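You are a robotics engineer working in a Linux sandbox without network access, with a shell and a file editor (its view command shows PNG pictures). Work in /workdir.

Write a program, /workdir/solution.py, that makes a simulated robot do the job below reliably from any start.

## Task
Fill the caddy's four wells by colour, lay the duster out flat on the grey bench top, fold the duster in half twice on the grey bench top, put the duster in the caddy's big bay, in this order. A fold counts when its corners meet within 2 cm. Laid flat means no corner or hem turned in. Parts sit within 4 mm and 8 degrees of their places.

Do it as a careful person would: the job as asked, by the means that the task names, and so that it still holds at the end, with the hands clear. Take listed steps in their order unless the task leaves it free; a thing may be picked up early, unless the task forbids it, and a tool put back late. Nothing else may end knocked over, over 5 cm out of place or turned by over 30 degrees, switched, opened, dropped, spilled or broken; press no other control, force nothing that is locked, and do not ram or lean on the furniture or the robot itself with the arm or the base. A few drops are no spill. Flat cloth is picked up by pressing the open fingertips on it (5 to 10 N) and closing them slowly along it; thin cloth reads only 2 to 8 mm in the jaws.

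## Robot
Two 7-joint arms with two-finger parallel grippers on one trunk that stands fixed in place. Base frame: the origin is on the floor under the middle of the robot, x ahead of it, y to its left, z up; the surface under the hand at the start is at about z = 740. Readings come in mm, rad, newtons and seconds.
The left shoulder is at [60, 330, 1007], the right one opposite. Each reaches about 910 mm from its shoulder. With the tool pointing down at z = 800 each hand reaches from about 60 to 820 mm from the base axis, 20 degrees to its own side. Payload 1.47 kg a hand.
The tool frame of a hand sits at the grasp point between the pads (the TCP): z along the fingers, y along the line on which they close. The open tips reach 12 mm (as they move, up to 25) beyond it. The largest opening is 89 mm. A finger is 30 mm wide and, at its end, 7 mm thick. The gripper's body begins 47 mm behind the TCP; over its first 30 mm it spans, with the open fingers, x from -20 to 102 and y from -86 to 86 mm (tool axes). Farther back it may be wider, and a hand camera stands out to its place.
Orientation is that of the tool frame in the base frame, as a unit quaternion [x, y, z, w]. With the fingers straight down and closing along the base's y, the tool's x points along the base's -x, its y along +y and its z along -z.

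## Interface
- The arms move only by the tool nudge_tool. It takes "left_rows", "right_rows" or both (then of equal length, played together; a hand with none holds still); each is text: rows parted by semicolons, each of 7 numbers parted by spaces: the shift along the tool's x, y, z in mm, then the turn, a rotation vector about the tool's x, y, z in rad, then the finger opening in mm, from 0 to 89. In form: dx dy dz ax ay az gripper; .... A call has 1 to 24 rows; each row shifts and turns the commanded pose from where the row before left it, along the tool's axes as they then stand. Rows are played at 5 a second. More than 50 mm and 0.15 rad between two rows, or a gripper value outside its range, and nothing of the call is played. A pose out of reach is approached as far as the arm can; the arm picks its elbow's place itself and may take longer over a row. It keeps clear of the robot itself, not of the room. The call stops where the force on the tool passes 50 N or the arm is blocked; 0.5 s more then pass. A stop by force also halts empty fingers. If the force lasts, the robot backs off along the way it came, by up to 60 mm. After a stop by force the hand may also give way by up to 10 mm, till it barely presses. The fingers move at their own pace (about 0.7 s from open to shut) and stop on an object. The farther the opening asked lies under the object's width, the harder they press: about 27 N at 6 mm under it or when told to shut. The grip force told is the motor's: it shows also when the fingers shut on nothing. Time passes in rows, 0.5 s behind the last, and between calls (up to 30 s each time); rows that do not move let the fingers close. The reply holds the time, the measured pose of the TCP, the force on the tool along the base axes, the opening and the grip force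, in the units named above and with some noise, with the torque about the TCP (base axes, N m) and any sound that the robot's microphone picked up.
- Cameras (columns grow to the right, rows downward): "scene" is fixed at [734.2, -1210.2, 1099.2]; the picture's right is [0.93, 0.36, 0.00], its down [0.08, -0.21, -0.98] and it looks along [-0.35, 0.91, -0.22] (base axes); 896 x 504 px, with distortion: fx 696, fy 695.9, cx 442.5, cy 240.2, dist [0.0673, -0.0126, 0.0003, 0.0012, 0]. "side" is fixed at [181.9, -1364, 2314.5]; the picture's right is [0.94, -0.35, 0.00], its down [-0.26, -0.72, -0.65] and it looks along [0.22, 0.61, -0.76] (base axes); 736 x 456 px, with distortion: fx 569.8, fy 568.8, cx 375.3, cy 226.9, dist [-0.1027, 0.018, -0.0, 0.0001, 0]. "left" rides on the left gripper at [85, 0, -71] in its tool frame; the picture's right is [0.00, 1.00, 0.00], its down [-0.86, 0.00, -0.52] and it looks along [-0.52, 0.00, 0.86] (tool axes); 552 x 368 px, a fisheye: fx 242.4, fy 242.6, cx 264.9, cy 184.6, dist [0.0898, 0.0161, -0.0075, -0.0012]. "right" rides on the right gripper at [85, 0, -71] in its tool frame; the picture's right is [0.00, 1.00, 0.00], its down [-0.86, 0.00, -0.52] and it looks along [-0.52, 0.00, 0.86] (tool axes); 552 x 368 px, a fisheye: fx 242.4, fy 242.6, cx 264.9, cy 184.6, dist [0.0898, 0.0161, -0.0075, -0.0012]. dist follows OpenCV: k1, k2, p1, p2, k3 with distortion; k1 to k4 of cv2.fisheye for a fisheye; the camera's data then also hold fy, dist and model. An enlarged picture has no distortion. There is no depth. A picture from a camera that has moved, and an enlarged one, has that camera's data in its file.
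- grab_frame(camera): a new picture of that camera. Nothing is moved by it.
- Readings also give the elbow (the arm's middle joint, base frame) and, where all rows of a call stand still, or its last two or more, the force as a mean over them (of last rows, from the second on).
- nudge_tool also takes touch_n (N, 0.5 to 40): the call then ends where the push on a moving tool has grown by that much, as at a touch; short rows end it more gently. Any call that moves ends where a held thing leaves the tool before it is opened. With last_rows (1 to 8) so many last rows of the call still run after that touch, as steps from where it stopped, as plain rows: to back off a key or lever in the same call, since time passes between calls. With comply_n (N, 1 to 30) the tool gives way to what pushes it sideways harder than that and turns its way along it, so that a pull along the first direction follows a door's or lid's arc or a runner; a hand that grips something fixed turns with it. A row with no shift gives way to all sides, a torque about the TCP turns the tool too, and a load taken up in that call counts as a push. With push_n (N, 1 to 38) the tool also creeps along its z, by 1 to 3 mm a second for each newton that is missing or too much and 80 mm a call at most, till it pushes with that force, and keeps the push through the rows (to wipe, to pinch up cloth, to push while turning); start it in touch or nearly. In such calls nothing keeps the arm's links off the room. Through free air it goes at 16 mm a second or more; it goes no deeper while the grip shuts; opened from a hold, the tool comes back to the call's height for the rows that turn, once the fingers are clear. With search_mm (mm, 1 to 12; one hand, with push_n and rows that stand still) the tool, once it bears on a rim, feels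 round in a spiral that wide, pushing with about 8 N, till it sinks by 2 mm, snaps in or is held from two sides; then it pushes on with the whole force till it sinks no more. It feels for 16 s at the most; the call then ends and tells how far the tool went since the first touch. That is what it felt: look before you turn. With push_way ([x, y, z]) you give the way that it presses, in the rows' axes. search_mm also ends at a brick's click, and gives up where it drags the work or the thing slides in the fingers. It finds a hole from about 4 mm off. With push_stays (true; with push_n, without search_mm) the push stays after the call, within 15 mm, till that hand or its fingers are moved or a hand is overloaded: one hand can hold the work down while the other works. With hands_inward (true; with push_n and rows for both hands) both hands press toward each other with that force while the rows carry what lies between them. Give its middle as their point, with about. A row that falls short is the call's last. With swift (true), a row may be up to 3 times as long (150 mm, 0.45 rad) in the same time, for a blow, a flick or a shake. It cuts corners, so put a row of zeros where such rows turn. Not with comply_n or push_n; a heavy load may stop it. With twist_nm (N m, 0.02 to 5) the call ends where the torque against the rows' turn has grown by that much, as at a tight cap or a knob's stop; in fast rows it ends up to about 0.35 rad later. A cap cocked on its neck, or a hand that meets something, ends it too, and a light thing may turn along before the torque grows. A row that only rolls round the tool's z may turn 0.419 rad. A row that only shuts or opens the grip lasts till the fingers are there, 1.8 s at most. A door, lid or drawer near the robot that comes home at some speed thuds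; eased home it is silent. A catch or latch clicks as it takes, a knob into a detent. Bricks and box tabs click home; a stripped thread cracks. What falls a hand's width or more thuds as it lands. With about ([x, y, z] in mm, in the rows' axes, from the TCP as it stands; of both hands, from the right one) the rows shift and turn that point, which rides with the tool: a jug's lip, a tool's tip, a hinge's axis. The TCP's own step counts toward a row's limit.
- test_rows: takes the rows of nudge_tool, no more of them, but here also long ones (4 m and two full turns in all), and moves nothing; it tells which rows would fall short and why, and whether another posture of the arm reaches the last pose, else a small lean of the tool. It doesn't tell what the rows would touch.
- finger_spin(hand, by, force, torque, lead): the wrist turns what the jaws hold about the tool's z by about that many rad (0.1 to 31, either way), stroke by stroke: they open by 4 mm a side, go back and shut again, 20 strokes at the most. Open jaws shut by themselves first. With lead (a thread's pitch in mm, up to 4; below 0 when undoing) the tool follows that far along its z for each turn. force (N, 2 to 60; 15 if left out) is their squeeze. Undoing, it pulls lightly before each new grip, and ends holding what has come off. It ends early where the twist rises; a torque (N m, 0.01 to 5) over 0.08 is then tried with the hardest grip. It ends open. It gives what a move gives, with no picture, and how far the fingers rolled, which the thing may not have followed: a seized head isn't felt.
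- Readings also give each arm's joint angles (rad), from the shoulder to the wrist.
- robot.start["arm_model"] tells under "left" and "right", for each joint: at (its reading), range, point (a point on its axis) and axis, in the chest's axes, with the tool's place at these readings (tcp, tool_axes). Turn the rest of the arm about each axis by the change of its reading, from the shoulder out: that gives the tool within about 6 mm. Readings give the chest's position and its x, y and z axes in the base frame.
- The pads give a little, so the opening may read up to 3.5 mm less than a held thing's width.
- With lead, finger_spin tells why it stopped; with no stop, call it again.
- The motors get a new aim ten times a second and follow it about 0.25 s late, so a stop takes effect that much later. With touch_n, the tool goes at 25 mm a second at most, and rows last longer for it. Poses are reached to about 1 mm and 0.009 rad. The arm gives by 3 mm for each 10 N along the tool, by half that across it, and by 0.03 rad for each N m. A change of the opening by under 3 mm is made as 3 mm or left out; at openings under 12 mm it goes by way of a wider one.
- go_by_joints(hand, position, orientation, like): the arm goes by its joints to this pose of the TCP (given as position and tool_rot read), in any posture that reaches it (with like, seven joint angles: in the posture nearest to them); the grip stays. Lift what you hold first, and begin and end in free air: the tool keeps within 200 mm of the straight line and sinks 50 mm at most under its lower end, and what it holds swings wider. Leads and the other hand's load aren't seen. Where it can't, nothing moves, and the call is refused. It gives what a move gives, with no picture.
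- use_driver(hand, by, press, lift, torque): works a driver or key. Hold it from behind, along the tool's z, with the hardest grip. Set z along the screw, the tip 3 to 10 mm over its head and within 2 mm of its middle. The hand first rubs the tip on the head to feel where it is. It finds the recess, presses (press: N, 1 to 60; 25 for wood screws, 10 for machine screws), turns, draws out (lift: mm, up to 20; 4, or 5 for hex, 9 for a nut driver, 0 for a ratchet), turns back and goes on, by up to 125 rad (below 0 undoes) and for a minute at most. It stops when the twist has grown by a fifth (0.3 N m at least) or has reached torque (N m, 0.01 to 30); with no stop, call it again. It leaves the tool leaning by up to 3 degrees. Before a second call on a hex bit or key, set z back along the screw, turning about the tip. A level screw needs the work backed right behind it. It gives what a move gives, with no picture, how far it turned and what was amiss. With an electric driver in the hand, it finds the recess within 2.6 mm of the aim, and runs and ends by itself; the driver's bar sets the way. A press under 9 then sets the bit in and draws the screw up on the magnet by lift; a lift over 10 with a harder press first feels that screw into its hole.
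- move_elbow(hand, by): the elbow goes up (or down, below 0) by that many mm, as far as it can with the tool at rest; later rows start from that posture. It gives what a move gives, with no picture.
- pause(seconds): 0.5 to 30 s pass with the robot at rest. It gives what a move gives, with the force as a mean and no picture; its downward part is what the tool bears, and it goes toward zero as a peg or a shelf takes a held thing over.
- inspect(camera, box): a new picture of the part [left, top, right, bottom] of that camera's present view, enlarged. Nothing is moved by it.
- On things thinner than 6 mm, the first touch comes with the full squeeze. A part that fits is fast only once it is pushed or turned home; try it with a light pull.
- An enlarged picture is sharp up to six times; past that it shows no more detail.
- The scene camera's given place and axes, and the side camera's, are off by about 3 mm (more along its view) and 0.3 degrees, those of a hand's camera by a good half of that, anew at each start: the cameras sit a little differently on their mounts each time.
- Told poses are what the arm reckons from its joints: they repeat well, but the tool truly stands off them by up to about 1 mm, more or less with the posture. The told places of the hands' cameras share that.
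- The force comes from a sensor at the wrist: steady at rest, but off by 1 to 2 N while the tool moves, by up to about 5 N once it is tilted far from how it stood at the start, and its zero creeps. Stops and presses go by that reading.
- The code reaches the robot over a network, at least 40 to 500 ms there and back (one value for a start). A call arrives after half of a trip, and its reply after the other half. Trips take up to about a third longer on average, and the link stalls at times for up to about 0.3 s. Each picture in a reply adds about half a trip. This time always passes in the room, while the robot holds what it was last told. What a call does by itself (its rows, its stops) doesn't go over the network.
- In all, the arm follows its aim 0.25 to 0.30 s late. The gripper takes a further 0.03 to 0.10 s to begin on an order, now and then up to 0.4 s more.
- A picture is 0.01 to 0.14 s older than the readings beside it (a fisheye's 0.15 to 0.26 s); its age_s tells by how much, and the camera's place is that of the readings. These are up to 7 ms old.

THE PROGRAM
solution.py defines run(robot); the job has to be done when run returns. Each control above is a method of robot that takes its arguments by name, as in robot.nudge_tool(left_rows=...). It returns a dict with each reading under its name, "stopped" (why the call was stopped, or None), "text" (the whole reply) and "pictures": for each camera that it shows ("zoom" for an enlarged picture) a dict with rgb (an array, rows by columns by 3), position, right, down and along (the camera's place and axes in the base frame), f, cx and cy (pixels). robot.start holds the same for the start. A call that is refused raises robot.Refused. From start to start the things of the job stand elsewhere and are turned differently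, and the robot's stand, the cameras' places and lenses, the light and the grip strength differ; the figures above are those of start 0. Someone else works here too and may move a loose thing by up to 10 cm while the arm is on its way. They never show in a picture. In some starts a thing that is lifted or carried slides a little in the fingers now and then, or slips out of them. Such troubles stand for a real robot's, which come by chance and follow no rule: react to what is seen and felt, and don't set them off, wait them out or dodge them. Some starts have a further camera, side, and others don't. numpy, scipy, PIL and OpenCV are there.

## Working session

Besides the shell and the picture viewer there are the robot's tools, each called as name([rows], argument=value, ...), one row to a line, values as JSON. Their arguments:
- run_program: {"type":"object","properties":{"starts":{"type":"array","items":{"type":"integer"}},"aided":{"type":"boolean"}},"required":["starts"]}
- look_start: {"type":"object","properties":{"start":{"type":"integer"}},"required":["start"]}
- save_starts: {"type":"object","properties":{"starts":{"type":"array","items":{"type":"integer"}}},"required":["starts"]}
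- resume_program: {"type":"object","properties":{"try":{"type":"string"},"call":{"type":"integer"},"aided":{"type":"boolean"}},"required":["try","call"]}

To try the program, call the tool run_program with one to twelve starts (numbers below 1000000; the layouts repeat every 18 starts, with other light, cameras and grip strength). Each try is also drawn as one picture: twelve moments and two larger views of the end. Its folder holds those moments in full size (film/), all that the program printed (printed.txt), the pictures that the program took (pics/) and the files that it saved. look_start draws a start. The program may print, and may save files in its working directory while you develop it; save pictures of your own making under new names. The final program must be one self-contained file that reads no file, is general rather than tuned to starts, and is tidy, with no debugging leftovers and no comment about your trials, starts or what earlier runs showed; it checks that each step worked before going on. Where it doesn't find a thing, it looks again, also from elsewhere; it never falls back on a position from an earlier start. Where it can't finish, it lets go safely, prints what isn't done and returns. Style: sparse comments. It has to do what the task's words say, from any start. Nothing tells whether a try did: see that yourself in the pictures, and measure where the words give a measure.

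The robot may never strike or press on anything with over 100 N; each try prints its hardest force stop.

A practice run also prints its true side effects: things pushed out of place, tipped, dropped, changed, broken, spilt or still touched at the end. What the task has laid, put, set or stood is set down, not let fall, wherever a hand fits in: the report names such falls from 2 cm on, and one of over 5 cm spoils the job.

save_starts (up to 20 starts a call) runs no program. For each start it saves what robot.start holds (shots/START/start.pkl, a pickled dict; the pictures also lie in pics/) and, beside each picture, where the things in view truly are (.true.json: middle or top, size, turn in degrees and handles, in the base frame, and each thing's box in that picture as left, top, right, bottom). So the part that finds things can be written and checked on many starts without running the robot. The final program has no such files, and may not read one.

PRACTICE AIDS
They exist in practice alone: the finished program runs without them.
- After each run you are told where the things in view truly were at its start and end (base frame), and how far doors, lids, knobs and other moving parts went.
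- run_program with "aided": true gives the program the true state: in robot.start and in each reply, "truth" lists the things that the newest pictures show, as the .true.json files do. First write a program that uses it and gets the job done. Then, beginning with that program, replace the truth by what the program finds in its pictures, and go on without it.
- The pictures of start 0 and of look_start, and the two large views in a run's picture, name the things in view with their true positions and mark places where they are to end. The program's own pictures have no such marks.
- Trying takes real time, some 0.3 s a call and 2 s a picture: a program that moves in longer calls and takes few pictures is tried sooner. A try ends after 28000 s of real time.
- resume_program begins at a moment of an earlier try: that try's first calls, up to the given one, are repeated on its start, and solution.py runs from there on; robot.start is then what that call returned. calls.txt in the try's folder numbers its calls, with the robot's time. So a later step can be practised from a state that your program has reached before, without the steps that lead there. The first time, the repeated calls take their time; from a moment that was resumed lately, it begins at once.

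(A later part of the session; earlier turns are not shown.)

```bash
cd /workdir/dev; cat c_wells.py
```

```text
# ---------------------------------------------------------------- the bench

class Bench:
    """What is known of the bench: its front edge and the caddy."""

    def __init__(self, rig):
        self.rig = rig
        self.wells = {}
        self.ahead = self.bay = self.front = self.caddy_side = None

    def survey(self, xy, h='right'):
        """A wide picture straight down."""
        R = tool(0, 31)
        self.rig.make_way(h)
        self.rig.move({h: (self.rig.within_reach(h, at(xy, 340), R), R)}, step=48)
        return self.rig.picture(h)

    def find_caddy(self, guesses):
        """Looks at each likely place from above, till the row of rings shows."""
        rig = self.rig
        for guess in guesses:
            R = tool(0, 31)
            rig.move({'right': (rig.within_reach('right', rig.over('right', guess + (45, 0), 260, R), R), R)})
            pic = rig.close_up('right', disc(guess + (40, 0), 160, CADDY_TOP))
            rings = {c: find_ring(pic, c, guess, 160) for c in THINGS}
            rings = {c: xy for c, (xy, share) in rings.items() if share > 0.5}
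            if self.set_wells(rings, guess):
                return True
        return False

    def set_wells(self, rings, middle):
        known = self.wells
        if len(rings) < len(THINGS):
            shared = [c for c in rings if c in known]
            if len(shared) < 2:
                return False
            a, b = shared[0], shared[-1]
            M = turn(UP, heading(rings[b] - rings[a]) - heading(known[b] - known[a]))[:2, :2]
            rings = {c: rings.get(c, rings[a] + M @ (known[c] - known[a])) for c in known}
        ends = max(itertools.combinations(rings.values(), 2), key=lambda e: norm(e[0] - e[1]))
        ahead, centre = perp(unit(ends[1] - ends[0])), (ends[0] + ends[1]) / 2
        if abs(norm(ends[1] - ends[0]) - 140) > 25 or max(abs((xy - centre) @ ahead) for xy in rings.values()) > 4:
            return False
        self.ahead = ahead * np.sign((centre - middle) @ ahead)
        self.wells = rings
        self.bay = centre - 130 * self.ahead + 3 * unit(rings['red'] - rings['blue'])
        self.caddy_side = self.bay[1] + 100 * abs(self.ahead[0]) + max(162 * self.ahead[1], -98 * self.ahead[1])
        return True

    def shift(self, by):
        self.wells = {c: xy + by for c, xy in self.wells.items()}
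        self.bay, self.caddy_side = self.bay + by, self.caddy_side + by[1]

    def locate(self):
        for y in (-250, -450, -50, 150):
            if self.find_caddy(caddy_candidates(self.survey(vec(490, y)))):
                return
        raise GiveUp('the caddy was not found')

    def review(self):
        """Follows the filled caddy, should it have been moved. Returns the colours that do not stand in their wells."""
        rig, R = self.rig, tool(0, 31)
        rig.make_way('right')
        for offset in ((95, 0), (40, 50), (40, -50)):
            p = rig.over('right', self.bay + offset, 280, R)
            rig.move({'right': (rig.within_reach('right', p, R), R, 89)}, step=48, rest=2)
            pic = rig.close_up('right', disc(self.bay + 130 * self.ahead, 170, CADDY_TOP))
            seen = {c: find_standing(pic, c, self, self.seated(c)) for c in THINGS}
            log('review', [(v[0].xy - self.wells[c], v[1]) for c, v in seen.items()])
            seen = {c: thing.xy for c, (thing, score) in seen.items() if score > 0.4}
            gaps = [norm(seen[a] - seen[b]) - norm(self.wells[a] - self.wells[b]) for a, b in itertools.combinations(seen, 2)]
            if len(gaps) > 2 and max(map(abs, gaps)) < 8 and max(norm(seen[c] - self.wells[c]) for c in seen) > 5:
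                self.set_wells(seen, np.mean(list(seen.values()), 0) - self.ahead)
            astray = [c for c in THINGS if c not in seen or norm(seen[c] - self.wells[c]) > 8]
            if not astray:
                break
        return astray

    def locate_front(self):
        for y in (200, 320, 80):
            self.front = find_front_edge(self.survey(vec(self.bay[0] - 130, self.bay[1] + y)), self.bay + (0, y))
            if self.front is not None:
                return
        raise GiveUp("the bench's edge was not found")

    def from_caddy(self, xy):
        """Distance to the caddy's outer wall, below zero inside it."""
        d = np.asarray(xy) - (self.bay + 32 * self.ahead)
        return np.maximum(abs(d @ self.ahead) - 130, abs(d @ perp(self.ahead)) - 100)

    def in_bay(self, xy):
        """Distance to the big bay's walls, below zero outside it."""
        d = np.asarray(xy) - self.bay
        return 96 - np.maximum(abs(d @ self.ahead), abs(d @ perp(self.ahead)))

    def level(self, xy):
        return CADDY_FLOOR * (self.from_caddy(xy) < 0)

    def resting(self, xy, height):
        return at(xy, height + self.level(xy))

    def from_walls(self, points):
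        beside = np.maximum(self.from_caddy(points[:, :2]), self.in_bay(points[:, :2]))
        return np.maximum(beside, points[:, 2] - BENCH - CADDY_TOP).min()

    def seated(self, colour):
        return Thing(colour, at(self.wells[colour], CADDY_FLOOR))

    def room(self, points):
        """How far these points of a hand stay from the caddy and from what stands in its wells."""
        return min(self.from_walls(points), *(self.seated(c).gap(points) for c in self.wells))

    def holds(self, xy):
        return self.front - 15 < xy[0] < self.front + 560 and -290 < xy[1] - self.bay[1] < 900

    def free_spots(self):
        """Places on the bare bench, near the right arm, with room for a thing and a hand."""
        middle = vec(self.front + 150, self.caddy_side + 130)
        pic = self.survey(middle)
        plan = Plan(middle, (170, 330), 5.0, 0)
        taken = ndimage.binary_opening(~bare_bench(pic, plan) & (plan.take(pic, finger_mask(pic)) < 0.1))
        room = np.minimum(ndimage.distance_transform_edt(~taken) * plan.cell, plan.xy[..., 0] - self.front)
        cost = np.linalg.norm(plan.xy - self.rig.chain['right'].shoulder[:2], axis=2) - 5 * np.minimum(room, 110)
        cost, xy = cost[::6, ::6].ravel(), plan.xy[::6, ::6].reshape(-1, 2)
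        return xy[np.argsort(cost)[:8]]


# ---------------------------------------------------------------- filling the wells

def gripper_points(opening):
    w = opening / 2
    half = [(x, y, z) for x in range(-15, 16, 5) for y, z in ((w, 24), (w + 7, 24), (w + 13, 11), (w, 0), (w + 13, -5))]
    half += [(x, y, z) for x in (-12, 12) for y, z in ((w + 20, -20), (w + 36, -38), (w + 52, -52))]
    half += [(x, y, -47) for x in (-20, 0, 20) for y in (0, 18, 36, 55)]
    half += [(x, y, z) for x in (-38, 38) for y in (0, 25, 50) for z in (-80, -115, -150, -190)]
    half += [(-62, 17, -80), (-62, 17, -125), (100, 15, -75), (85, 15, -55)]
    return np.vstack([half, np.array(half) * (1, -1, 1)]).astype(float)


TRIES = 6


class Wells:
    HOVER = 168

    def __init__(self, rig, bench):
        self.rig, self.bench = rig, bench
        self.things, self.seated = {}, set()

    def sight(self, pic):
        for colour in set(THINGS) - self.seated:
            thing, score = recognise(pic, colour, self.bench)
            log('sight', colour, thing and thing.xy, thing and thing.axis, score)
            if score > 0.45 and (colour not in self.things or norm(thing.xy - self.things[colour].xy) > 12):
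                self.things[colour] = thing

    def search(self, colour, near):
        bay = self.bench.bay
        for xy in [near - (20, 0)] + [bay + d for d in ((-60, -60), (-120, 260), (-150, -150), (60, 100), (-40, 420), (80, 300))]:
            h = 'right' if xy[1] < 130 else 'left'
            self.sight(self.bench.survey(xy, h))
            if colour in self.things:
                return True
        return False

    def clearance(self, colour, points):
        return np.min([t.gap(points) for c, t in self.things.items() if c != colour] + [self.bench.from_walls(points) + 3])

    def can_take(self, h, p, R):
        """The cost of a pose for an arm, or None if it is out of easy reach."""
        chain = self.rig.chain[h]
        twist = abs(wrap(yaw_of(R) - heading(p - chain.shoulder)))
        spare = min(chain.spare(p, R), chain.spare(p + 110 * UP, R))
        return 0.04 * twist + 0.1 * max(0, spare - 370) if spare > 15 and twist < 135 else None

    def grasps(self, h, thing):
        """Tool poses that hold a thing across its axis and keep clear of the rest: (cost, gap, place, axes), best first."""
        chain, poses = self.rig.chain[h], []
        if abs(thing.axis[2]) > 0.8:
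            p = thing.foot + thing.grip * UP if thing.upright else thing.middle + (thing.height / 2 - 12) * UP
            for lean, off in itertools.product(range(8, 49, 4), range(-100, 101, 10)):
                poses.append((0.15 * abs(lean - 24), p, tool(heading(p - chain.shoulder) + off, lean), 22))
        else:
            closing = unit(np.cross(thing.axis, UP))
            under = np.cross(thing.axis, closing)
            tips = np.array([(x, y * thing.radius, 24) for y in (-1, 1) for x in (-15, 15)])
            for pitch, roll, flip, along, bite in itertools.product(
                    (-40, -20, 0, 20, 40, 50, 60), (0, -12, 12), (1, -1), (0, -0.15, 0.2), (thing.radius - 3, 4)):
                R = np.column_stack([flip * thing.axis, flip * closing, under])
                R = turn(thing.axis, roll) @ turn(closing, -pitch) @ R
                p = thing.middle + along * thing.height * thing.axis - R[:, 2] * 10
                p = p + under * (bite - ((p + tips @ R.T - thing.middle) @ under).reshape(2, 2).max(1).min())
                poses += [(0.3 * abs(roll) + 10 * abs(along) - 0.4 * bite + 0.03 * abs(pitch) + abs(aside), p + aside * closing, R, 13)
                          for aside in (0, -4, 4)]
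        options = []
        for cost, p, R, wider in poses:
            strain = self.can_take(h, p, R)
            if strain is not None:
                points = p + gripper_points(thing.width + wider) @ R.T
                gap = self.clearance(thing.colour, points)
                if (points[:, 2] - self.bench.level(points[:, :2])).min() > BENCH + 0.5:
                    options.append((cost + strain + 2 * max(0, 14 - gap) + 0.3 * max(0, 25 - gap), gap, p, R))
        return sorted(options, key=lambda v: v[0])

    def direct_grasp(self, thing):
        """A grasp of a standing thing with which the right hand also reaches its well."""
        chain, bench = self.rig.chain['right'], self.bench
        for _, gap, p, R in self.grasps('right', thing) if thing.upright else []:
            at_well = at(bench.wells[thing.colour], thing.grip + 50), turn(UP, heading(bench.ahead) - yaw_of(R)) @ R
            if chain.spare(*at_well) > 15 and chain.solve(p, R) is not None:
                return gap, p, R
        return None

    def inspect(self, h, thing, R):
        """Measures a thing's pose from close by, with the hand over it."""
        rig = self.rig
        rig.make_way(h)
        rig.move({h: (rig.within_reach(h, at(thing.xy, self.HOVER), R), R, 89)})
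        pics = [rig.close_up(h, disc(thing.xy, 75, 0, thing.height))]
        seen, score = recognise(pics[0], thing.colour, self.bench, thing)
        if score > 0.5 and not (seen.upright and score > 0.8):
            rig.move({h: (rig.within_reach(h, rig.pose(h)[0] - 75 * R[:, 0] * (1, 1, 0) + 40 * R[:, 1], R),)})
            pics.append(rig.close_up(h, disc(seen.xy, 75, 0, thing.height)))
            across = unit(np.cross(seen.axis, vec(0.3, 0.1, 1)))
            seen, score = seen.fitted(pics, np.eye(3), [across, np.cross(across, seen.axis)], steps=(7.0, 4.0, 1.5))
            if seen.upright:
                seen, score = Thing(seen.colour, self.bench.resting(seen.xy, 0)).fitted(pics)
        log('inspect', seen and seen.middle, seen and seen.axis, score, len(pics), truth=thing.name)
        if score < 0.62:
            return None
        self.things[thing.colour] = seen
        return seen

    def in_hand(self, h, thing):
        return abs(self.rig.width(h) - thing.width + 1) < 5.5

    def release(self, h, thing):
        rig = self.rig
        rig.set_fingers(**{h: thing.width + 7})
        p, _ = rig.pose(h)
        rig.move({h: [(at(p, max(thing.points()[:, 2]) - BENCH + 40),), (at(p, self.HOVER + 7),)]}, step=20, rest=0)

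    def still_there(self, h, thing):
        """Checks a thing between the open fingers, unless another stands in the camera's way."""
        sight = np.linspace(self.rig.camera(h)['position'], thing.foot, 20)
        if any(t.gap(sight) < thing.radius for c, t in self.things.items() if c != thing.colour):
            return True
        seen, score = thing.fitted([self.rig.close_up(h, thing.points() + disc(vec(0, 0), 18, -BENCH)[:, None])])
        log('between fingers', seen.xy - thing.xy, score)
        return score > 0.4 and norm(seen.xy - thing.xy) < (7 if thing.upright else 14)

    def take(self, h, thing, p, R):
        """Grips a thing. Returns its pose in the tool's axes, or None."""
        rig, top = self.rig, thing.points()[:, 2].max() - BENCH
        rig.move({h: [(at(p, self.HOVER), R, thing.width + (22 if thing.upright else 13)), (at(p, top + 42),)]}, rest=0)
        if not rig.move({h: (p, R)}, step=5, touch_n=5):
            rig.trim(h, p, R, within=1.2)
            if self.still_there(h, thing):
                rig.set_fingers(**{h: thing.width - 8})
                log('gripped', rig.width(h), rig.now[h + '_grip_force'], rig.force(h))
                if self.in_hand(h, thing):
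                    p, R = rig.pose(h)
                    held = thing.moved(R.T, p, np.zeros(3))
                    return held.moved(np.eye(3), held.middle * (0, 1, 0), np.zeros(3))
                rig.set_fingers(**{h: thing.width + 13})
        log('not taken', rig.now['stopped'])
        rig.move({h: (at(p, self.HOVER), R)})
        return None

    def carried(self, h, held):
        p, R = self.rig.pose(h)
        return held.moved(R, np.zeros(3), p)

    def carry(self, h, held, p, R):
        """Takes a held thing to a pose of the tool, as low as what is in the way allows. Tells if it is still held."""
        rig = self.rig
        q, Q = rig.pose(h)
        outward = [heading(v - rig.chain[h].shoulder) for v in (q, p)]
        spin = wrap(yaw_of(R), outward[1]) - wrap(yaw_of(Q), outward[0])
        tilt = rotvec(turn(UP, -spin) @ R @ Q.T)
        shares = np.linspace(0, 1, 13)
        axes = [turn(UP, spin * s) @ cv2.Rodrigues(tilt * s)[0] @ Q for s in shares]
        body = np.vstack([gripper_points(held.width), held.points()[::2]])
        swept = [body @ A.T for A in axes]
        low = [BENCH - points[:, 2].min() for points in swept]
        aside, routes = np.r_[perp(unit((p - q)[:2])), 0], []
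        for height, bend in itertools.product((42, 72, 105, 140), (0, 50, -50, 100, -100)):
            path = [vec(*(q + s * (p - q) + bend * math.sin(math.pi * s) * aside)[:2], z + height) for s, z in zip(shares, low)]
            gap = min(self.clearance(held.colour, c + points) for c, points in zip(path, swept))
            unsafe = any(c[0] < min(self.bench.front + 40, q[0]) or rig.chain[h].spare(c, A) < 5 for c, A in zip(path, axes))
            routes.append((height + 0.25 * abs(bend) + 25 * max(0, 13 - gap) + 200 * unsafe, path))
        path = min(routes, key=lambda v: v[0])[1]
        stride = 1 if norm(p - q) > 200 or abs(spin) + 57 * norm(tilt) > 50 else 2
        why = rig.move({h: list(zip(path, axes))[::stride] + [(p, R)]}, step=42)
        log('carried', path[0][2] - low[0], why and why[:70], rig.width(h), rig.now[h + '_elbow'])
        return not why and self.in_hand(h, held)

    def lower(self, h, held, level):
        """Lowers a held thing till it touches. Returns the height of its lowest point."""
        def height():
            return self.carried(h, held).points()[:, 2].min() - BENCH
        p, _ = self.rig.pose(h)
        if height() > level + 45:
            self.rig.move({h: (p + (level + 35 - height()) * UP,)}, rest=0)
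        self.rig.move({h: (self.rig.pose(h)[0] + (level - 4 - height()) * UP,)}, step=3, touch_n=3.5, rest=0)
        return height()

    def regauge(self, held, pic):
        """The held thing's pose in the tool's axes, as the camera sees it over the big bay."""
        p, R = self.rig.pose('right')
        thing = self.carried('right', held)
        seen, score = thing.fitted([pic], np.array([R[:, 1], thing.axis]), steps=(5.0, 1.5))
        slide = seen.foot[2] - thing.foot[2]
        thing = Thing(held.colour, thing.foot + slide * (score > 0.6 and slide < -5) * UP)
        xy, clear = find_foot(pic, thing, self.bench.ahead)
        log('in hand', score, slide, clear, xy - thing.foot[:2], 'told', thing.middle, truth=thing.name)
        return Thing(held.colour, np.r_[xy, thing.foot[2]]).moved(R.T, p, np.zeros(3)) if clear > 0.13 else held

    def insert(self, held, R):
        """Lines the foot up with the ring from just above it and lets it in. Tells if it went down."""
        rig, bench, h = self.rig, self.bench, 'right'
        well = bench.wells[held.colour]
        over = at(well, CADDY_TOP + 5) - R @ held.foot
        if rig.move({h: [(over + 8 * UP, R), (over,)]}, step=25):
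            return False
        pic = rig.close_up(h, disc(well, held.ring + 14, CADDY_TOP))
        ring, clear = find_arc(pic, pic['masks'][held.colour], at(well, CADDY_TOP), held.ring + 1.1, bench.ahead, 4.5)
        log('hover', ring - well, clear, ring - self.carried(h, held).foot[:2])
        well = ring if clear > 0.45 else well
        for along, across in ((0, 0), (1.2, 0), (-1.2, 0), (0, 1.2), (0, -1.2)):
            aim = at(well + along * bench.ahead + across * perp(bench.ahead), CADDY_TOP + 3)
            for k in range(4):
                miss = aim - self.carried(h, held).foot
                if norm(miss[:2]) < 0.25 and miss[2] < 1.5:
                    break
                rig.move({h: (rig.pose(h)[0] + miss, R)})
            blocked = rig.move({h: (rig.pose(h)[0] - 12 * UP,)}, step=1.3, touch_n=3, rest=0)
            height = self.carried(h, held).foot[2] - BENCH if blocked else self.lower(h, held, CADDY_FLOOR)
            log('lowered', height, rig.force(h), k, miss)
            if height < CADDY_FLOOR + 10 or not self.in_hand(h, held):
                return True
            rig.move({h: (rig.pose(h)[0] + (CADDY_TOP + 3 - height) * UP,)}, step=8)
        return False

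    def put(self, held):
        """Seats a thing that the right hand holds upright. If it does not go in, it is stood in the big bay."""
        rig, h, bench, colour = self.rig, 'right', self.bench, held.colour
        for _ in range(3):
            R = onto(rig.pose(h)[1] @ held.axis, UP) @ rig.pose(h)[1]
            R = turn(UP, heading(bench.ahead) - yaw_of(R)) @ R
            near = bench.wells[colour] - 78 * bench.ahead
            if not self.carry(h, held, at(near, 44) - R @ held.foot, R):
                return False
            pic = rig.close_up(h, np.vstack([disc(bench.wells[colour], 40, CADDY_TOP), disc(near, 36, 30, 44 + held.height)]))
            well, share = find_ring(pic, colour, bench.wells[colour], 30)
            log('well', well, share, None if well is None else well - bench.wells[colour])
            if share > 0.5:
                break
            self.find_caddy_again()
        else:
            self.set_down(h, held)
            return False
        bench.shift(well - bench.wells[colour])
        self.things.update({c: bench.seated(c) for c in self.seated})
        held = self.regauge(held, pic)
        if self.insert(held, R):
            self.release(h, bench.seated(colour))
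            return self.is_seated(colour, rig.close_up(h, disc(well, 50, 0, held.height)))
        if self.in_hand(h, held) and self.carry(h, held, at(bench.bay, 44) - R @ held.foot, R):
            self.set_down(h, held)
        return False

    def find_caddy_again(self):
        self.rig.move({'right': (at(self.rig.pose('right')[0], 250),)})
        self.bench.locate()
        self.things.update({c: self.bench.seated(c) for c in self.seated})

    def set_down(self, h, held):
        self.lower(h, held, self.bench.level(self.carried(h, held).xy))
        thing = self.things[held.colour] = self.carried(h, held)
        self.release(h, thing)

    def is_seated(self, colour, pic):
        meant = self.bench.seated(colour)
        seen, score = meant.fitted([pic])
        log('seated?', seen.xy - meant.xy, score, truth=meant.name)
        return score > 0.5 and norm(seen.xy - meant.xy) < 8

    def placings(self, h, thing, p, R, axis, spots):
        """Ways to set a gripped thing down with its axis at this slope: (cost, place, axes of the tool), best first.
        One that has to stay lying gets its foot turned away from the robot, so that the next grip can stand it up."""
        M0, options = onto(thing.axis, axis), []
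        if (M0 @ thing.axis) @ axis < 0.99 or (M0 @ R)[2, 2] > -0.6:
            return []
        for (rank, xy), spin in itertools.product(enumerate(spots), range(-180, 180, 20)):
            M = turn(UP, spin) @ M0
            middle = at(xy, 12 + (thing.height / 2 if axis[2] else thing.radius))
            q, Q = middle + M @ (p - thing.middle), M @ R
            strain = self.can_take(h, q, Q)
            if strain is not None:
                points = q + gripper_points(thing.width + 10) @ Q.T
                facing = 0 if axis[2] else abs(wrap(heading(-M @ thing.axis) - heading(q - self.rig.chain[h].shoulder)))
                if self.clearance(thing.colour, points) > 15 and points[:, 2].min() > BENCH + 12 and facing < 50:
                    options.append((strain + 0.5 * rank + 0.1 * facing + 0.02 * abs(spin), q, Q))
        return sorted(options, key=lambda v: v[0])

    def plan_shift(self, thing, spots):
        """A hand, a grasp and a placing that leave a thing in the open: standing if one move can do that."""
        grasps = sorted(((cost, h, p, R) for h in HANDS for cost, gap, p, R in self.grasps(h, thing) if gap > 3.5),
                        key=lambda v: v[0])
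        for stand in (True, False):
            tried = 0
            for _, h, p, R in grasps:
                level, chain = unit(np.cross(R[:, 1], UP)), self.rig.chain[h]
                axes = [a for a in ([UP] if stand else [level, -level]) if (onto(thing.axis, a) @ R)[2, 2] < -0.6]
                tried += bool(axes)
                if tried > 25:
                    break
                for _, q, Q in (v for axis in axes for v in self.placings(h, thing, p, R, axis, spots)[:2]):
                    if chain.solve(p, R) is not None and chain.solve(q, Q) is not None:
                        log('shift plan', h, stand, p, yaw_of(R), R[2, 2], q, yaw_of(Q), Q[2, 2])
                        return h, (p, R), (q, Q)
        return None

    def roll(self, h, thing):
        """Rolls a lying thing that the fingers cannot get round toward more room, with the closed fingertips."""
        rig = self.rig
        aside = unit(np.cross(thing.axis, UP))
        aside = max(aside, -aside, key=lambda d: self.clearance(thing.colour, thing.points() + 25 * d).clip(max=20)
                    - 0.1 * norm(thing.middle + 25 * d - rig.chain[h].shoulder))
        top = thing.middle[2] + thing.radius - BENCH
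        yaw = wrap(heading(aside) + 90, heading(thing.middle - rig.chain[h].shoulder), 180)
        for offset in range(-4, 9, 2):
            p, R = rig.fingertips(h, thing.xy + offset * aside[:2], top, yaw)
            if self.bench.from_walls(p + gripper_points(0) @ R.T) > 1.5:
                break
        rig.move({h: [(at(p, self.HOVER), R, 0), (p + 14 * UP,)]})
        rig.move({h: (p - 6 * UP,)}, step=3, touch_n=3, rest=0)
        p, _ = rig.pose(h)
        log('roll', offset, p, rig.force(h))
        rig.move({h: [(p + 36 * aside,), (p + 36 * aside + 12 * UP,)]}, step=3, rest=0)
        rig.move({h: (at(p, self.HOVER),)})

    def nearer_hand(self, thing):
        return 'right' if norm(thing.xy - self.rig.chain['right'].shoulder[:2]) < 770 or thing.xy[1] < 0 else 'left'

    def shift(self, colour):
        """Moves a thing that has fallen over, stands too far off or is in the way into the open."""
        rig, thing = self.rig, self.things[colour]
        if self.bench.from_caddy(thing.xy) < 80:
            self.find_caddy_again()
        spots = self.bench.free_spots()
        h = self.nearer_hand(thing)
        for _ in range(2):
            thing = self.inspect(h, thing, tool(heading(thing.middle - rig.chain[h].shoulder), 24))
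            plan = thing and self.plan_shift(thing, spots)
            if not plan or plan[0] == h:
                break
            h = plan[0]
        if thing and not plan and not thing.upright:
            self.roll(h, thing)
        elif plan:
            h, grasp, placing = plan
            rig.make_way(h)
            held = self.take(h, thing, *grasp)
            if held and self.carry(h, held, *placing):
                self.set_down(h, held)
                rig.move({h: (at(rig.pose(h)[0], 260), tool(0, 24))})
                rig.straighten(h)
                return True
        return False

    def step(self, colour):
        """Brings a thing into its well, or at least nearer to that. Tells whether all is where it is thought to be."""
        thing = self.things[colour]
        grasp = self.direct_grasp(thing)
        if grasp:
            thing = self.inspect('right', thing, grasp[2])
            if thing is None:
                return False
            grasp = self.direct_grasp(thing)
        if not grasp:
            return self.shift(colour)
        log('grasp', grasp[0], yaw_of(grasp[2]))
        loose = [t for c, t in self.things.items() if c != colour and c not in self.seated and norm(t.xy - thing.xy) < 85]
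        if grasp[0] < 3 and loose:
            return self.shift(min(loose, key=lambda t: norm(t.xy - thing.xy)).colour)
        held = self.take('right', thing, *grasp[1:])
        if held and self.put(held):
            self.seated.add(colour)
            self.things[colour] = self.bench.seated(colour)
        return colour in self.seated

    def fill(self):
        """Returns the things that are not in their wells."""
        rig, lost = self.rig, set()
        near = self.bench.bay + (-130, 150)
        for colour in THINGS:
            for _ in range(TRIES):
                for missing in [c for c in THINGS if c not in self.things and c not in lost]:
                    if missing not in self.things and not self.search(missing, near):
                        lost.add(missing)
                if colour in self.seated | lost:
                    break
                if not self.step(colour):
                    h = min(HANDS, key=lambda h: rig.pose(h)[0][2])
                    near = rig.pose(h)[0][:2]
                    rig.move({h: (at(near, 220),)})
                    del self.things[colour]
        return [THINGS[c]['name'] for c in THINGS if c not in self.seated]
```

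```bash
cd /workdir; ls -d runs/*_start2[1-4]; cat dev/wsum.py | head -30; for d in $(ls -d runs/0[12]*_start2[1234] | tail -4); do echo "== $d"; tail -n 22 $d/log.txt | cut -c1-170; tail -3 $d/printed.txt; done
```

```text
runs/019_start21
runs/019_start22
runs/019_start23
runs/019_start24
runs/033_start21
import sys,re,glob
for r in sorted(glob.glob('/workdir/runs/%s_start*'%sys.argv[1]),key=lambda r:int(r.split('start')[1])):
    out=[]
    for l in open(r+'/log.txt'):
        n=l.split()[0][1:]
        if 'gripped' in l: out.append('| w'+l.split()[4][:2])
        if 'left the tool' in l and '!' in l: out.append('SLIP@'+re.search(r'row (\d+)',l)[1]+'#'+n)
        if 'not taken' in l: out.append('NT#'+n)
        if 'shift plan' in l: out.append('SHIFT#'+n)
        if '] roll' in l: out.append('ROLL#'+n)
        if '] inspect' in l:
            v=l.split('|')[0].split()
            if v[-1]=='2' or float(v[-2])<0.7: out.append('i%s/%s'%(v[-2],v[-1]))
        if 'in hand' in l:
            v=l.split(); out.append('s%.0f c%s'%(float(v[6]),v[7]))
        if '] hover' in l: out.append('h'+re.sub(r'\s+',',',re.search(r'hover \[\s*(.*?)\s*\]',l)[1]))
        if 'DROP' in l: out.append('DROP')
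        if 'lowered' in l: out.append('L%.0f'%float(l.split()[4]))
        if 'seated?' in l: out.append(l.split('|')[0].split()[-1])
        if '] bay' in l or 'wells done' in l: break
    print(r.split('start')[1],' '.join(out))
== runs/019_start21
[40 60s 105w] well [ 718.  -342.1] 1.00 [0.2 0. ]
[40 60s 105w] in hand 0.62 -1.18 0.32 [-0.6  0.6] told [ 640.2 -342.3  833.9] | TRUE 639,-341,834 0
[42 62s 109w] hover [ 0.  -0.8] 0.93 [-0.4 -1.2]
[48 71s 123w] lowered 4.05 [0.3 0.3 0.4] 3 [ 0.9  0.3 -0.2]
[51 74s 129w] seated? [ 1.5 -1.4] 0.78 | TRUE 718,-343,794 0
[53 77s 134w] inspect [ 542.3 -167.8  789. ] [0. 0. 1.] 0.94 1 | TRUE 541,-168,789 0
[53 77s 134w] grasp 43.0 18.6
[59 84s 143w] between fingers [-0.9 -0.1] 0.94
[60 86s 146w] gripped 26.2 21.7 [0.1 0.2 0.2]
[61 89s 151w] carried 42.0 None 26.2 (182.9 -319.8 1278.1)
[62 89s 153w] well [ 718.3 -301.3] 1.00 [ 0.5 -0.4]
[62 89s 153w] in hand 0.92 0.29 0.33 [-0.4  0.4] told [ 639.7 -301.1  833.4] | TRUE 639,-300,833 0
[64 91s 158w] hover [-0.8 -0.8] 0.95 [-1.4 -1.3]
[70 100s 174w] lowered 3.90 [0.7 0.2 0.5] 3 [-0.2  0.6 -0.4]
[73 103s 180w] seated? [ 0.  -0.6] 0.89 | TRUE 718,-301,793 0
[75 106s 186w] inspect [ 540.9 -474.8  800. ] [0. 0. 1.] 0.82 1 | TRUE 540,-475,800 0
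[75 106s 186w] grasp 33.0 -16.8
[79 112s 196w] between fingers [-0.5  0. ] 0.87
[80 114s 199w] gripped 33.9 27.8 [0.2 0.1 1.2]
[81 114s 201w]    ! nudge_tool stopped in row 4 (right hand): the held thing left the tool; the commanded pose is now the measured one
[81 116s 201w] carried 42.0 stopped in row 4 (right hand): the held thing left the tool; the comma 25.6 (135.8 -340.2 1295.0)
[84 119s 208w] sight blue [ 577.3 -363. ] [0.2 1.  0. ] 0.85
  File "solution.py", line 762, in locate
    raise GiveUp('the caddy was not found')
<run_path>.GiveUp: the caddy was not found
== runs/019_start22
[27 40s 72w] lowered 3.97 [ 0.  -0.5  0. ] 3 [-0.3 -0.1 -0.3]
[30 43s 79w] seated? [-1.3 -0.3] 0.92 | TRUE 717,-342,772 0
[32 46s 84w] inspect [575.  -70.2 790. ] [0. 0. 1.] 0.86 1 | TRUE 576,-69,790 0
[32 46s 84w] grasp 23.8 -63.2
[36 52s 94w] between fingers [-0.1  0.2] 0.90
[37 55s 96w] gripped 17.9 20.1 [ 0.6 -0.7  0.6]
[38 59s 103w] carried 72.0 None 17.9 (200.8 -283.0 1265.0)
[39 59s 106w] well [ 717.4 -293.9] 1.00 [ 0.8 -0.5]
[39 59s 106w] in hand 0.61 0.32 0.28 [-1.4 -1.2] told [ 639.3 -293.2  833.6] | TRUE 639,-293,834 0
[41 61s 111w] hover [-1.8 -0.2] 0.91 [-2.2 -0.5]
[47 70s 125w] lowered 4.22 [ 0.  -0.4  0.7] 3 [ 0.4 -0.1 -0.4]
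[50 73s 131w] seated? [-0.6 -1. ] 0.72 | TRUE 717,-292,794 0
[52 76s 135w] inspect [ 598.1 -121.9  789. ] [0. 0. 1.] 0.93 1 | TRUE 599,-120,789 0
[52 76s 135w] grasp 43.0 21.1
[55 80s 141w] between fingers [-0.3  0.5] 0.95
[56 82s 144w] gripped 26.3 16.6 [-0.7 -0.4  0.4]
[57 85s 149w] carried 42.0 None 26.3 (179.0 -276.1 1274.0)
[58 85s 151w] well [ 716.7 -253.1] 1.00 [-0.6 -0.6]
[58 85s 151w] in hand 0.92 -1.13 0.32 [ 0.  -0.6] told [ 638.3 -253.3  833.4] | TRUE 639,-252,833 0
[60 87s 156w] hover [-0.8 -0.2] 0.93 [-1.4 -0.2]
[66 96s 172w] lowered 4.19 [-0.5 -0.3  1.1] 3 [ 0.1  0.3 -0.2]
[69 99s 179w] seated? [-1.8 -0.6] 0.88 | TRUE 716,-252,793 0
  File "solution.py", line 762, in locate
    raise GiveUp('the caddy was not found')
<run_path>.GiveUp: the caddy was not found
== runs/019_start23
[341 729s 1930w] taut 13.0 212.0 True 2.80 2.40
[347 745s 1983w] flat? 0.92 [277. 289. 298. 288.] [18.  4.  3.  8.] 848.2 | TRUE 723,241,743 708,2,743 446,-65,742 432,230,741 0.97
[347 745s 1984w] >> hem 1.85
[349 751s 1992w] touch left [446.8 203.6] 2.67 0 -0.10
[350 754s 1998w] touch right [456.2 -38.2] 2.67 0 0.30
[351 757s 2010w] pinched (2.80 2.80)
[353 762s 2030w] taut 5.17 210.0 True 2.80 2.80
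[359 778s 2079w] flat? 0.93 [287. 293. 292. 286.] [20.  8.  3.  2.] 117.0 | TRUE 709,245,742 685,-7,741 421,-51,742 416,245,741 0.97
[359 778s 2079w] >> hem 1.96
[361 785s 2089w] touch right [681.6 225.6] 60.0 36 0.94
[362 787s 2095w] touch left [440.8 229.5] 90.0 0 -0.10
[363 790s 2108w] pinched (2.40 2.40)
[366 799s 2148w] taut 22.0 229.8 True 2.40 2.40
[372 814s 2200w] flat? 0.91 [282. 291. 293. 274.] [4. 7. 5. 3.] 441.0 | TRUE 723,-41,748 451,-55,741 435,241,742 728,236,742 0.95
[372 814s 2200w] >> hem 1.85
[374 821s 2211w] touch left [451.9 216.4] 3.33 0 -0.30
[375 823s 2216w] touch right [462.7 -28.2] 3.33 0 0.20
[376 826s 2227w] pinched (3.60 2.80)
[378 831s 2246w] taut 3.73 211.4 True 2.40 2.80
[384 846s 2293w] >> end
[387 852s 2301w] review (([0.2 0.3] 0.92) ([-0.4 -0.1] 0.64) ([0.  0.1] 0.87) ([-0.2  0. ] 0.66))
[387 852s 2301w] end ()
[]
the duster could not be laid out flat
== runs/019_start24
[553 1338s 3827w] flat? 0.90 [289. 267. 289. 292.] [ 9.  4.  5. 11.] 3312.0 | TRUE 521,200,741 778,190,765 807,-78,741 522,-82,741 0.9
[553 1338s 3827w] >> hem 1.44
[555 1345s 3834w] touch right [544.  -66.9] -89.8 0 0.10
[556 1347s 3838w] touch left [782.5 -62. ] -59.8 36 0.84
[557 1350s 3846w] pinched (2.90 2.60)
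[560 1359s 3871w] taut 16.1 221.6 True 2.60 2.90
[565 1375s 3915w] straighten right (-40.0 -192.0 1251.2) [ -83.2 -292.9 1265.4] (-0.83 -0.77 0.40 2.42 0.46 1.20 -0.60)
[567 1377s 3919w] flat? 0.95 [294. 289. 295. 291.] [ 4.  2. 10.  6.] 114.8 | TRUE 538,-105,741 547,176,765 824,191,742 831,-96,741 0.97
[567 1377s 3920w] >> hem 1.92
[569 1384s 3931w] touch right [819.8 -71.8] 1.17 24 -0.15
[570 1386s 3939w] touch left [815.9 167.8] 1.17 18 -0.55
[571 1389s 3952w] pinched (2.60 2.90)
[573 1394s 3975w] taut 10.0 212.7 True 2.60 2.90
[579 1411s 4023w] flat? 0.96 [293. 293. 293. 295.] [10.  3.  8.  6.] 159.8 | TRUE 524,-99,741 534,185,765 816,195,743 803,-81,741 1.0
[579 1411s 4024w] >> hem 1.26
[581 1418s 4033w] touch left [537.5 128.9] 1.08 0 0.60
[582 1420s 4040w] touch right [539.7 -73.9] 1.08 0 0.30
[583 1423s 4056w] pinched (1.90 2.90)
[585 1429s 4087w] taut 17.4 183.2 True 1.90 3.20
[591 1443s 4154w] >> end
[594 1449s 4162w] review (([ 1. -1.] 0.90) ([ 1.8 -3.4] 0.58) ([ 1.2 -0.5] 0.86) ([ 1.4 -1.2] 0.64))
[594 1449s 4162w] end ()
[]
the duster could not be laid out flat
```

```bash
cd /workdir; python3 dev/wsum.py 019; for s in 23 24; do grep -B6 -A6 -m1 -E 'lowered (2[0-9]|3[0-9])' runs/019_start$s/log.txt | cut -c1-170; echo; done; grep -E 'lowered|well |hover' runs/019_start24/log.txt | head -24| cut -c1-140
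```

```text
19 | w44 s-4 c0.31 h1.1,-0.3 L4 0.92 | w18 s-6 c0.25 h1.2,0. L4 0.75 | w26 s-3 c0.32 h0.8,-0.4 L4 0.85 i0.71/2 | w33 s-5 c0.49 h0.3,-0.1 L4 0.65
20 | w44 s-5 c0.25 h-0.1,0.3 L8 0.91 | w18 s-3 c0.29 h0.,0.2 L4 0.80 | w26 s-1 c0.28 h-0.2,0.2 L4 0.89 | w33 s3 c0.46 h-0.7,0.3 L4 0.70
21 | w44 s-0 c0.48 h-0.5,0.3 L4 0.91 | w17 s-1 c0.32 h0.,-0.8 L4 0.78 | w26 s0 c0.33 h-0.8,-0.8 L4 0.89 | w33 SLIP@4#81
22 | w44 s0 c0.29 h-0.9,-0.5 L4 0.92 | w17 s0 c0.28 h-1.8,-0.2 L4 0.72 | w26 s-1 c0.32 h-0.8,-0.2 L4 0.88
23 | w44 SLIP@6#17 | w44 s-4 c0.24 h1.1,-0.3 L4 0.91 i0.77/2 | w18 s-10 c0.27 h1.2,0. L23 L22 L-0 0.71 | w26 SLIP@11#83 i0.89/2 SHIFT#97 | w25 i0.88/2 SHIFT#112 | w25 | w26 SLIP@9#129 i0.85/2 SHIFT#143 | w25 | w26 s-5 c0.33 h0.8,-0.2 L4 0.86 | w33 s-2 c0.42 h0.1,0.1 L4 0.71
24 | w44 s-2 c0.39 h0.9,-0.3 L4 0.91 | w17 s-6 c0.30 h1.4,-0.6 L24 L24 L22 L24 L24 i0.76/2 | w17 s-5 c0.28 h1.2,-0.4 L4 0.71 | w26 s-2 c0.33 h0.4,-1.4 L4 0.86 | w33 s-1 c0.39 h0.1,-0.3 L4 0.66
25 SHIFT#19 | w44 | w44 s-2 c0.33 h0.1,-0.3 L4 0.92 | w17 s-3 c0.25 h0.6,0. L4 0.77 | w26 s-1 c0.28 h0.4,0. L4 0.87 i0.63/2 | w33 s-4 c0.49 h-0.1,-0.5 L4 0.66
26 | w44 s0 c0.33 h-0.3,-0.1 L4 0.91 | w17 s-2 c0.25 h-0.2,-0.2 L4 0.74 | w26 s-1 c0.28 h0.4,0.6 L4 0.89 | w34 s-1 c0.49 h-0.5,0.1 L4 0.69
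31 | w44 s-2 c0.37 h0.3,-0.1 L4 0.92 | w17 s-4 c0.28 h0.4,0.4 L4 0.71 | w26 s-2 c0.30 h0.2,0. L4 0.88 | w33 s-2 c0.51 h-0.5,0.1 L4 0.70
32 | w44 s1 c0.41 h-0.7,0.1 L4 0.92 | w17 SLIP@15#39 i0.85/2 SHIFT#53 | w17 | w17 s-1 c0.27 h-0.4,0. L4 0.81 | w26 s0 c0.33 h-0.2,-0.2 L4 0.88 | w33 s-0 c0.37 h-0.7,-0.1 L4 0.73
34 | w44 s-4 c0.33 h0.5,0.1 L4 0.91 | w17 s-7 c0.24 h1.,0.2 L4 0.76 | w27 s-5 c0.29 SLIP@4#62 i0.86/2 SHIFT#76 i0.86/2 SHIFT#81 | w25 | w26 s-4 c0.30 h1.,0.2 L30 L30 L4 0.87 i0.75/2 | w33 s-6 c0.35 h-0.1,0.1 L-0 0.67
35 | w44 s1 c0.37 h-0.9,-0.3 L4 0.91 | w17 s-1 c0.29 h-0.8,-0.4 L4 0.74 | w26 s-0 c0.31 h-1.,-0.6 L4 0.89 | w33 s-1 c0.35 h-1.3,-0.3 L4 0.68
[49 70s 128w] between fingers [3.  1.8] 0.83
[50 72s 130w] gripped 18.0 18.0 [0.2 0.  0.2]
[51 76s 136w] carried 42.0 None 17.6 (199.2 -276.0 1264.9)
[52 76s 139w] well [ 716.8 -244.6] 1.00 [0.2 0.2]
[52 76s 139w] in hand 0.61 -10.5 0.27 [ 0.  -2.2] told [ 638.7 -245.   823.5] | TRUE 639,-245,831 0
[54 78s 143w] hover [1.2 0. ] 0.96 [1.2 0.2]
[60 86s 157w] lowered 22.8 [0.6 0.  1.1] 3 [-0.2 -0.9 -0.5]
[66 95s 172w] lowered 22.4 [0.4 0.  1. ] 3 [-0.2  0.  -0.2]
[73 105s 190w] lowered -0.39 [0.3 0.  0. ] 3 [ 0.4 -0.2  0.2]
[76 108s 196w] seated? [ 2.7 -0.6] 0.71 | TRUE 718,-242,794 0
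[78 111s 201w] inspect [ 549.7 -406.   789. ] [0. 0. 1.] 0.91 1 | TRUE 548,-404,789 0
[78 111s 201w] grasp 48.9 -8.82
[81 115s 209w] between fingers [-0.7 -0.6] 0.86

[38 54s 98w] between fingers [ 2.3 -1.1] 0.79
[39 56s 101w] gripped 17.9 18.4 [-0.7  0.2 -0.3]
[40 59s 107w] carried 42.0 None 17.9 (276.9 -290.0 1207.2)
[41 59s 109w] well [ 818.  -290.2] 1.00 [0.1 0.7]
[41 59s 109w] in hand 0.64 -6.01 0.30 [-2.2  1.8] told [ 739.8 -291.3  828.1] | TRUE 737,-291,834 1
[43 61s 114w] hover [ 1.4 -0.6] 0.96 [ 1.3 -0. ]
[49 69s 126w] lowered 23.9 [-0.3  0.   1.3] 3 [ 0.9  0.4 -0.2]
[55 77s 138w] lowered 24.0 [0.3 0.2 0.7] 3 [ 0.4  0.5 -0.3]
[62 86s 153w] lowered 22.3 [-0.2  0.3 -0.3] 3 [ 0.4 -0.9 -0.8]
[68 95s 166w] lowered 23.8 [0.  0.2 0.8] 3 [-0.3 -0.7 -0.3]
[74 103s 179w] lowered 23.8 [-0.8  0.   0.8] 3 [-1.1  1.3 -0.4]
[76 106s 185w] carried 42.0 None 17.9 (243.0 -288.8 1238.3)
[82 116s 201w] sight blue [ 814.9 -204.2] [0. 0. 1.] 0.36

[21 30s 54w] well [ 818.  -340.3] 1.00 [-0.7 -0.4]
[23 32s 59w] hover [ 0.9 -0.3] 0.87 [ 0.2 -0.7]
[29 41s 75w] lowered 3.62 [-0.5  0.2  0. ] 3 [ 0.8 -0.1 -0.7]
[41 59s 109w] well [ 818.  -290.2] 1.00 [0.1 0.7]
[43 61s 114w] hover [ 1.4 -0.6] 0.96 [ 1.3 -0. ]
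[49 69s 126w] lowered 23.9 [-0.3  0.   1.3] 3 [ 0.9  0.4 -0.2]
[55 77s 138w] lowered 24.0 [0.3 0.2 0.7] 3 [ 0.4  0.5 -0.3]
[62 86s 153w] lowered 22.3 [-0.2  0.3 -0.3] 3 [ 0.4 -0.9 -0.8]
[68 95s 166w] lowered 23.8 [0.  0.2 0.8] 3 [-0.3 -0.7 -0.3]
[74 103s 179w] lowered 23.8 [-0.8  0.   0.8] 3 [-1.1  1.3 -0.4]
[95 134s 232w] well [ 818.5 -290.4] 1.00 [ 0.4 -0.2]
[97 136s 239w] hover [ 1.2 -0.4] 0.92 [ 1.2 -0.4]
[103 145s 252w] lowered 3.53 [-0.7  0.  -0.2] 3 [-0.  -0.7  1. ]
[114 161s 282w] well [ 818.9 -248.4] 1.00 [0.5 1.5]
[116 163s 287w] hover [ 0.4 -1.4] 0.93 [ 1.4 -0.7]
[122 172s 304w] lowered 3.80 [-0.5  0.4  0.1] 3 [0.5 0.6 0.8]
[136 191s 339w] well [ 818.5 -201.3] 1.00 [-0.3 -0.2]
[138 193s 346w] hover [ 0.1 -0.3] 0.88 [ 0.1 -0.3]
[144 202s 362w] lowered 3.76 [-0.3  0.2  0.1] 3 [-0.3 -0.6 -0.5]
```

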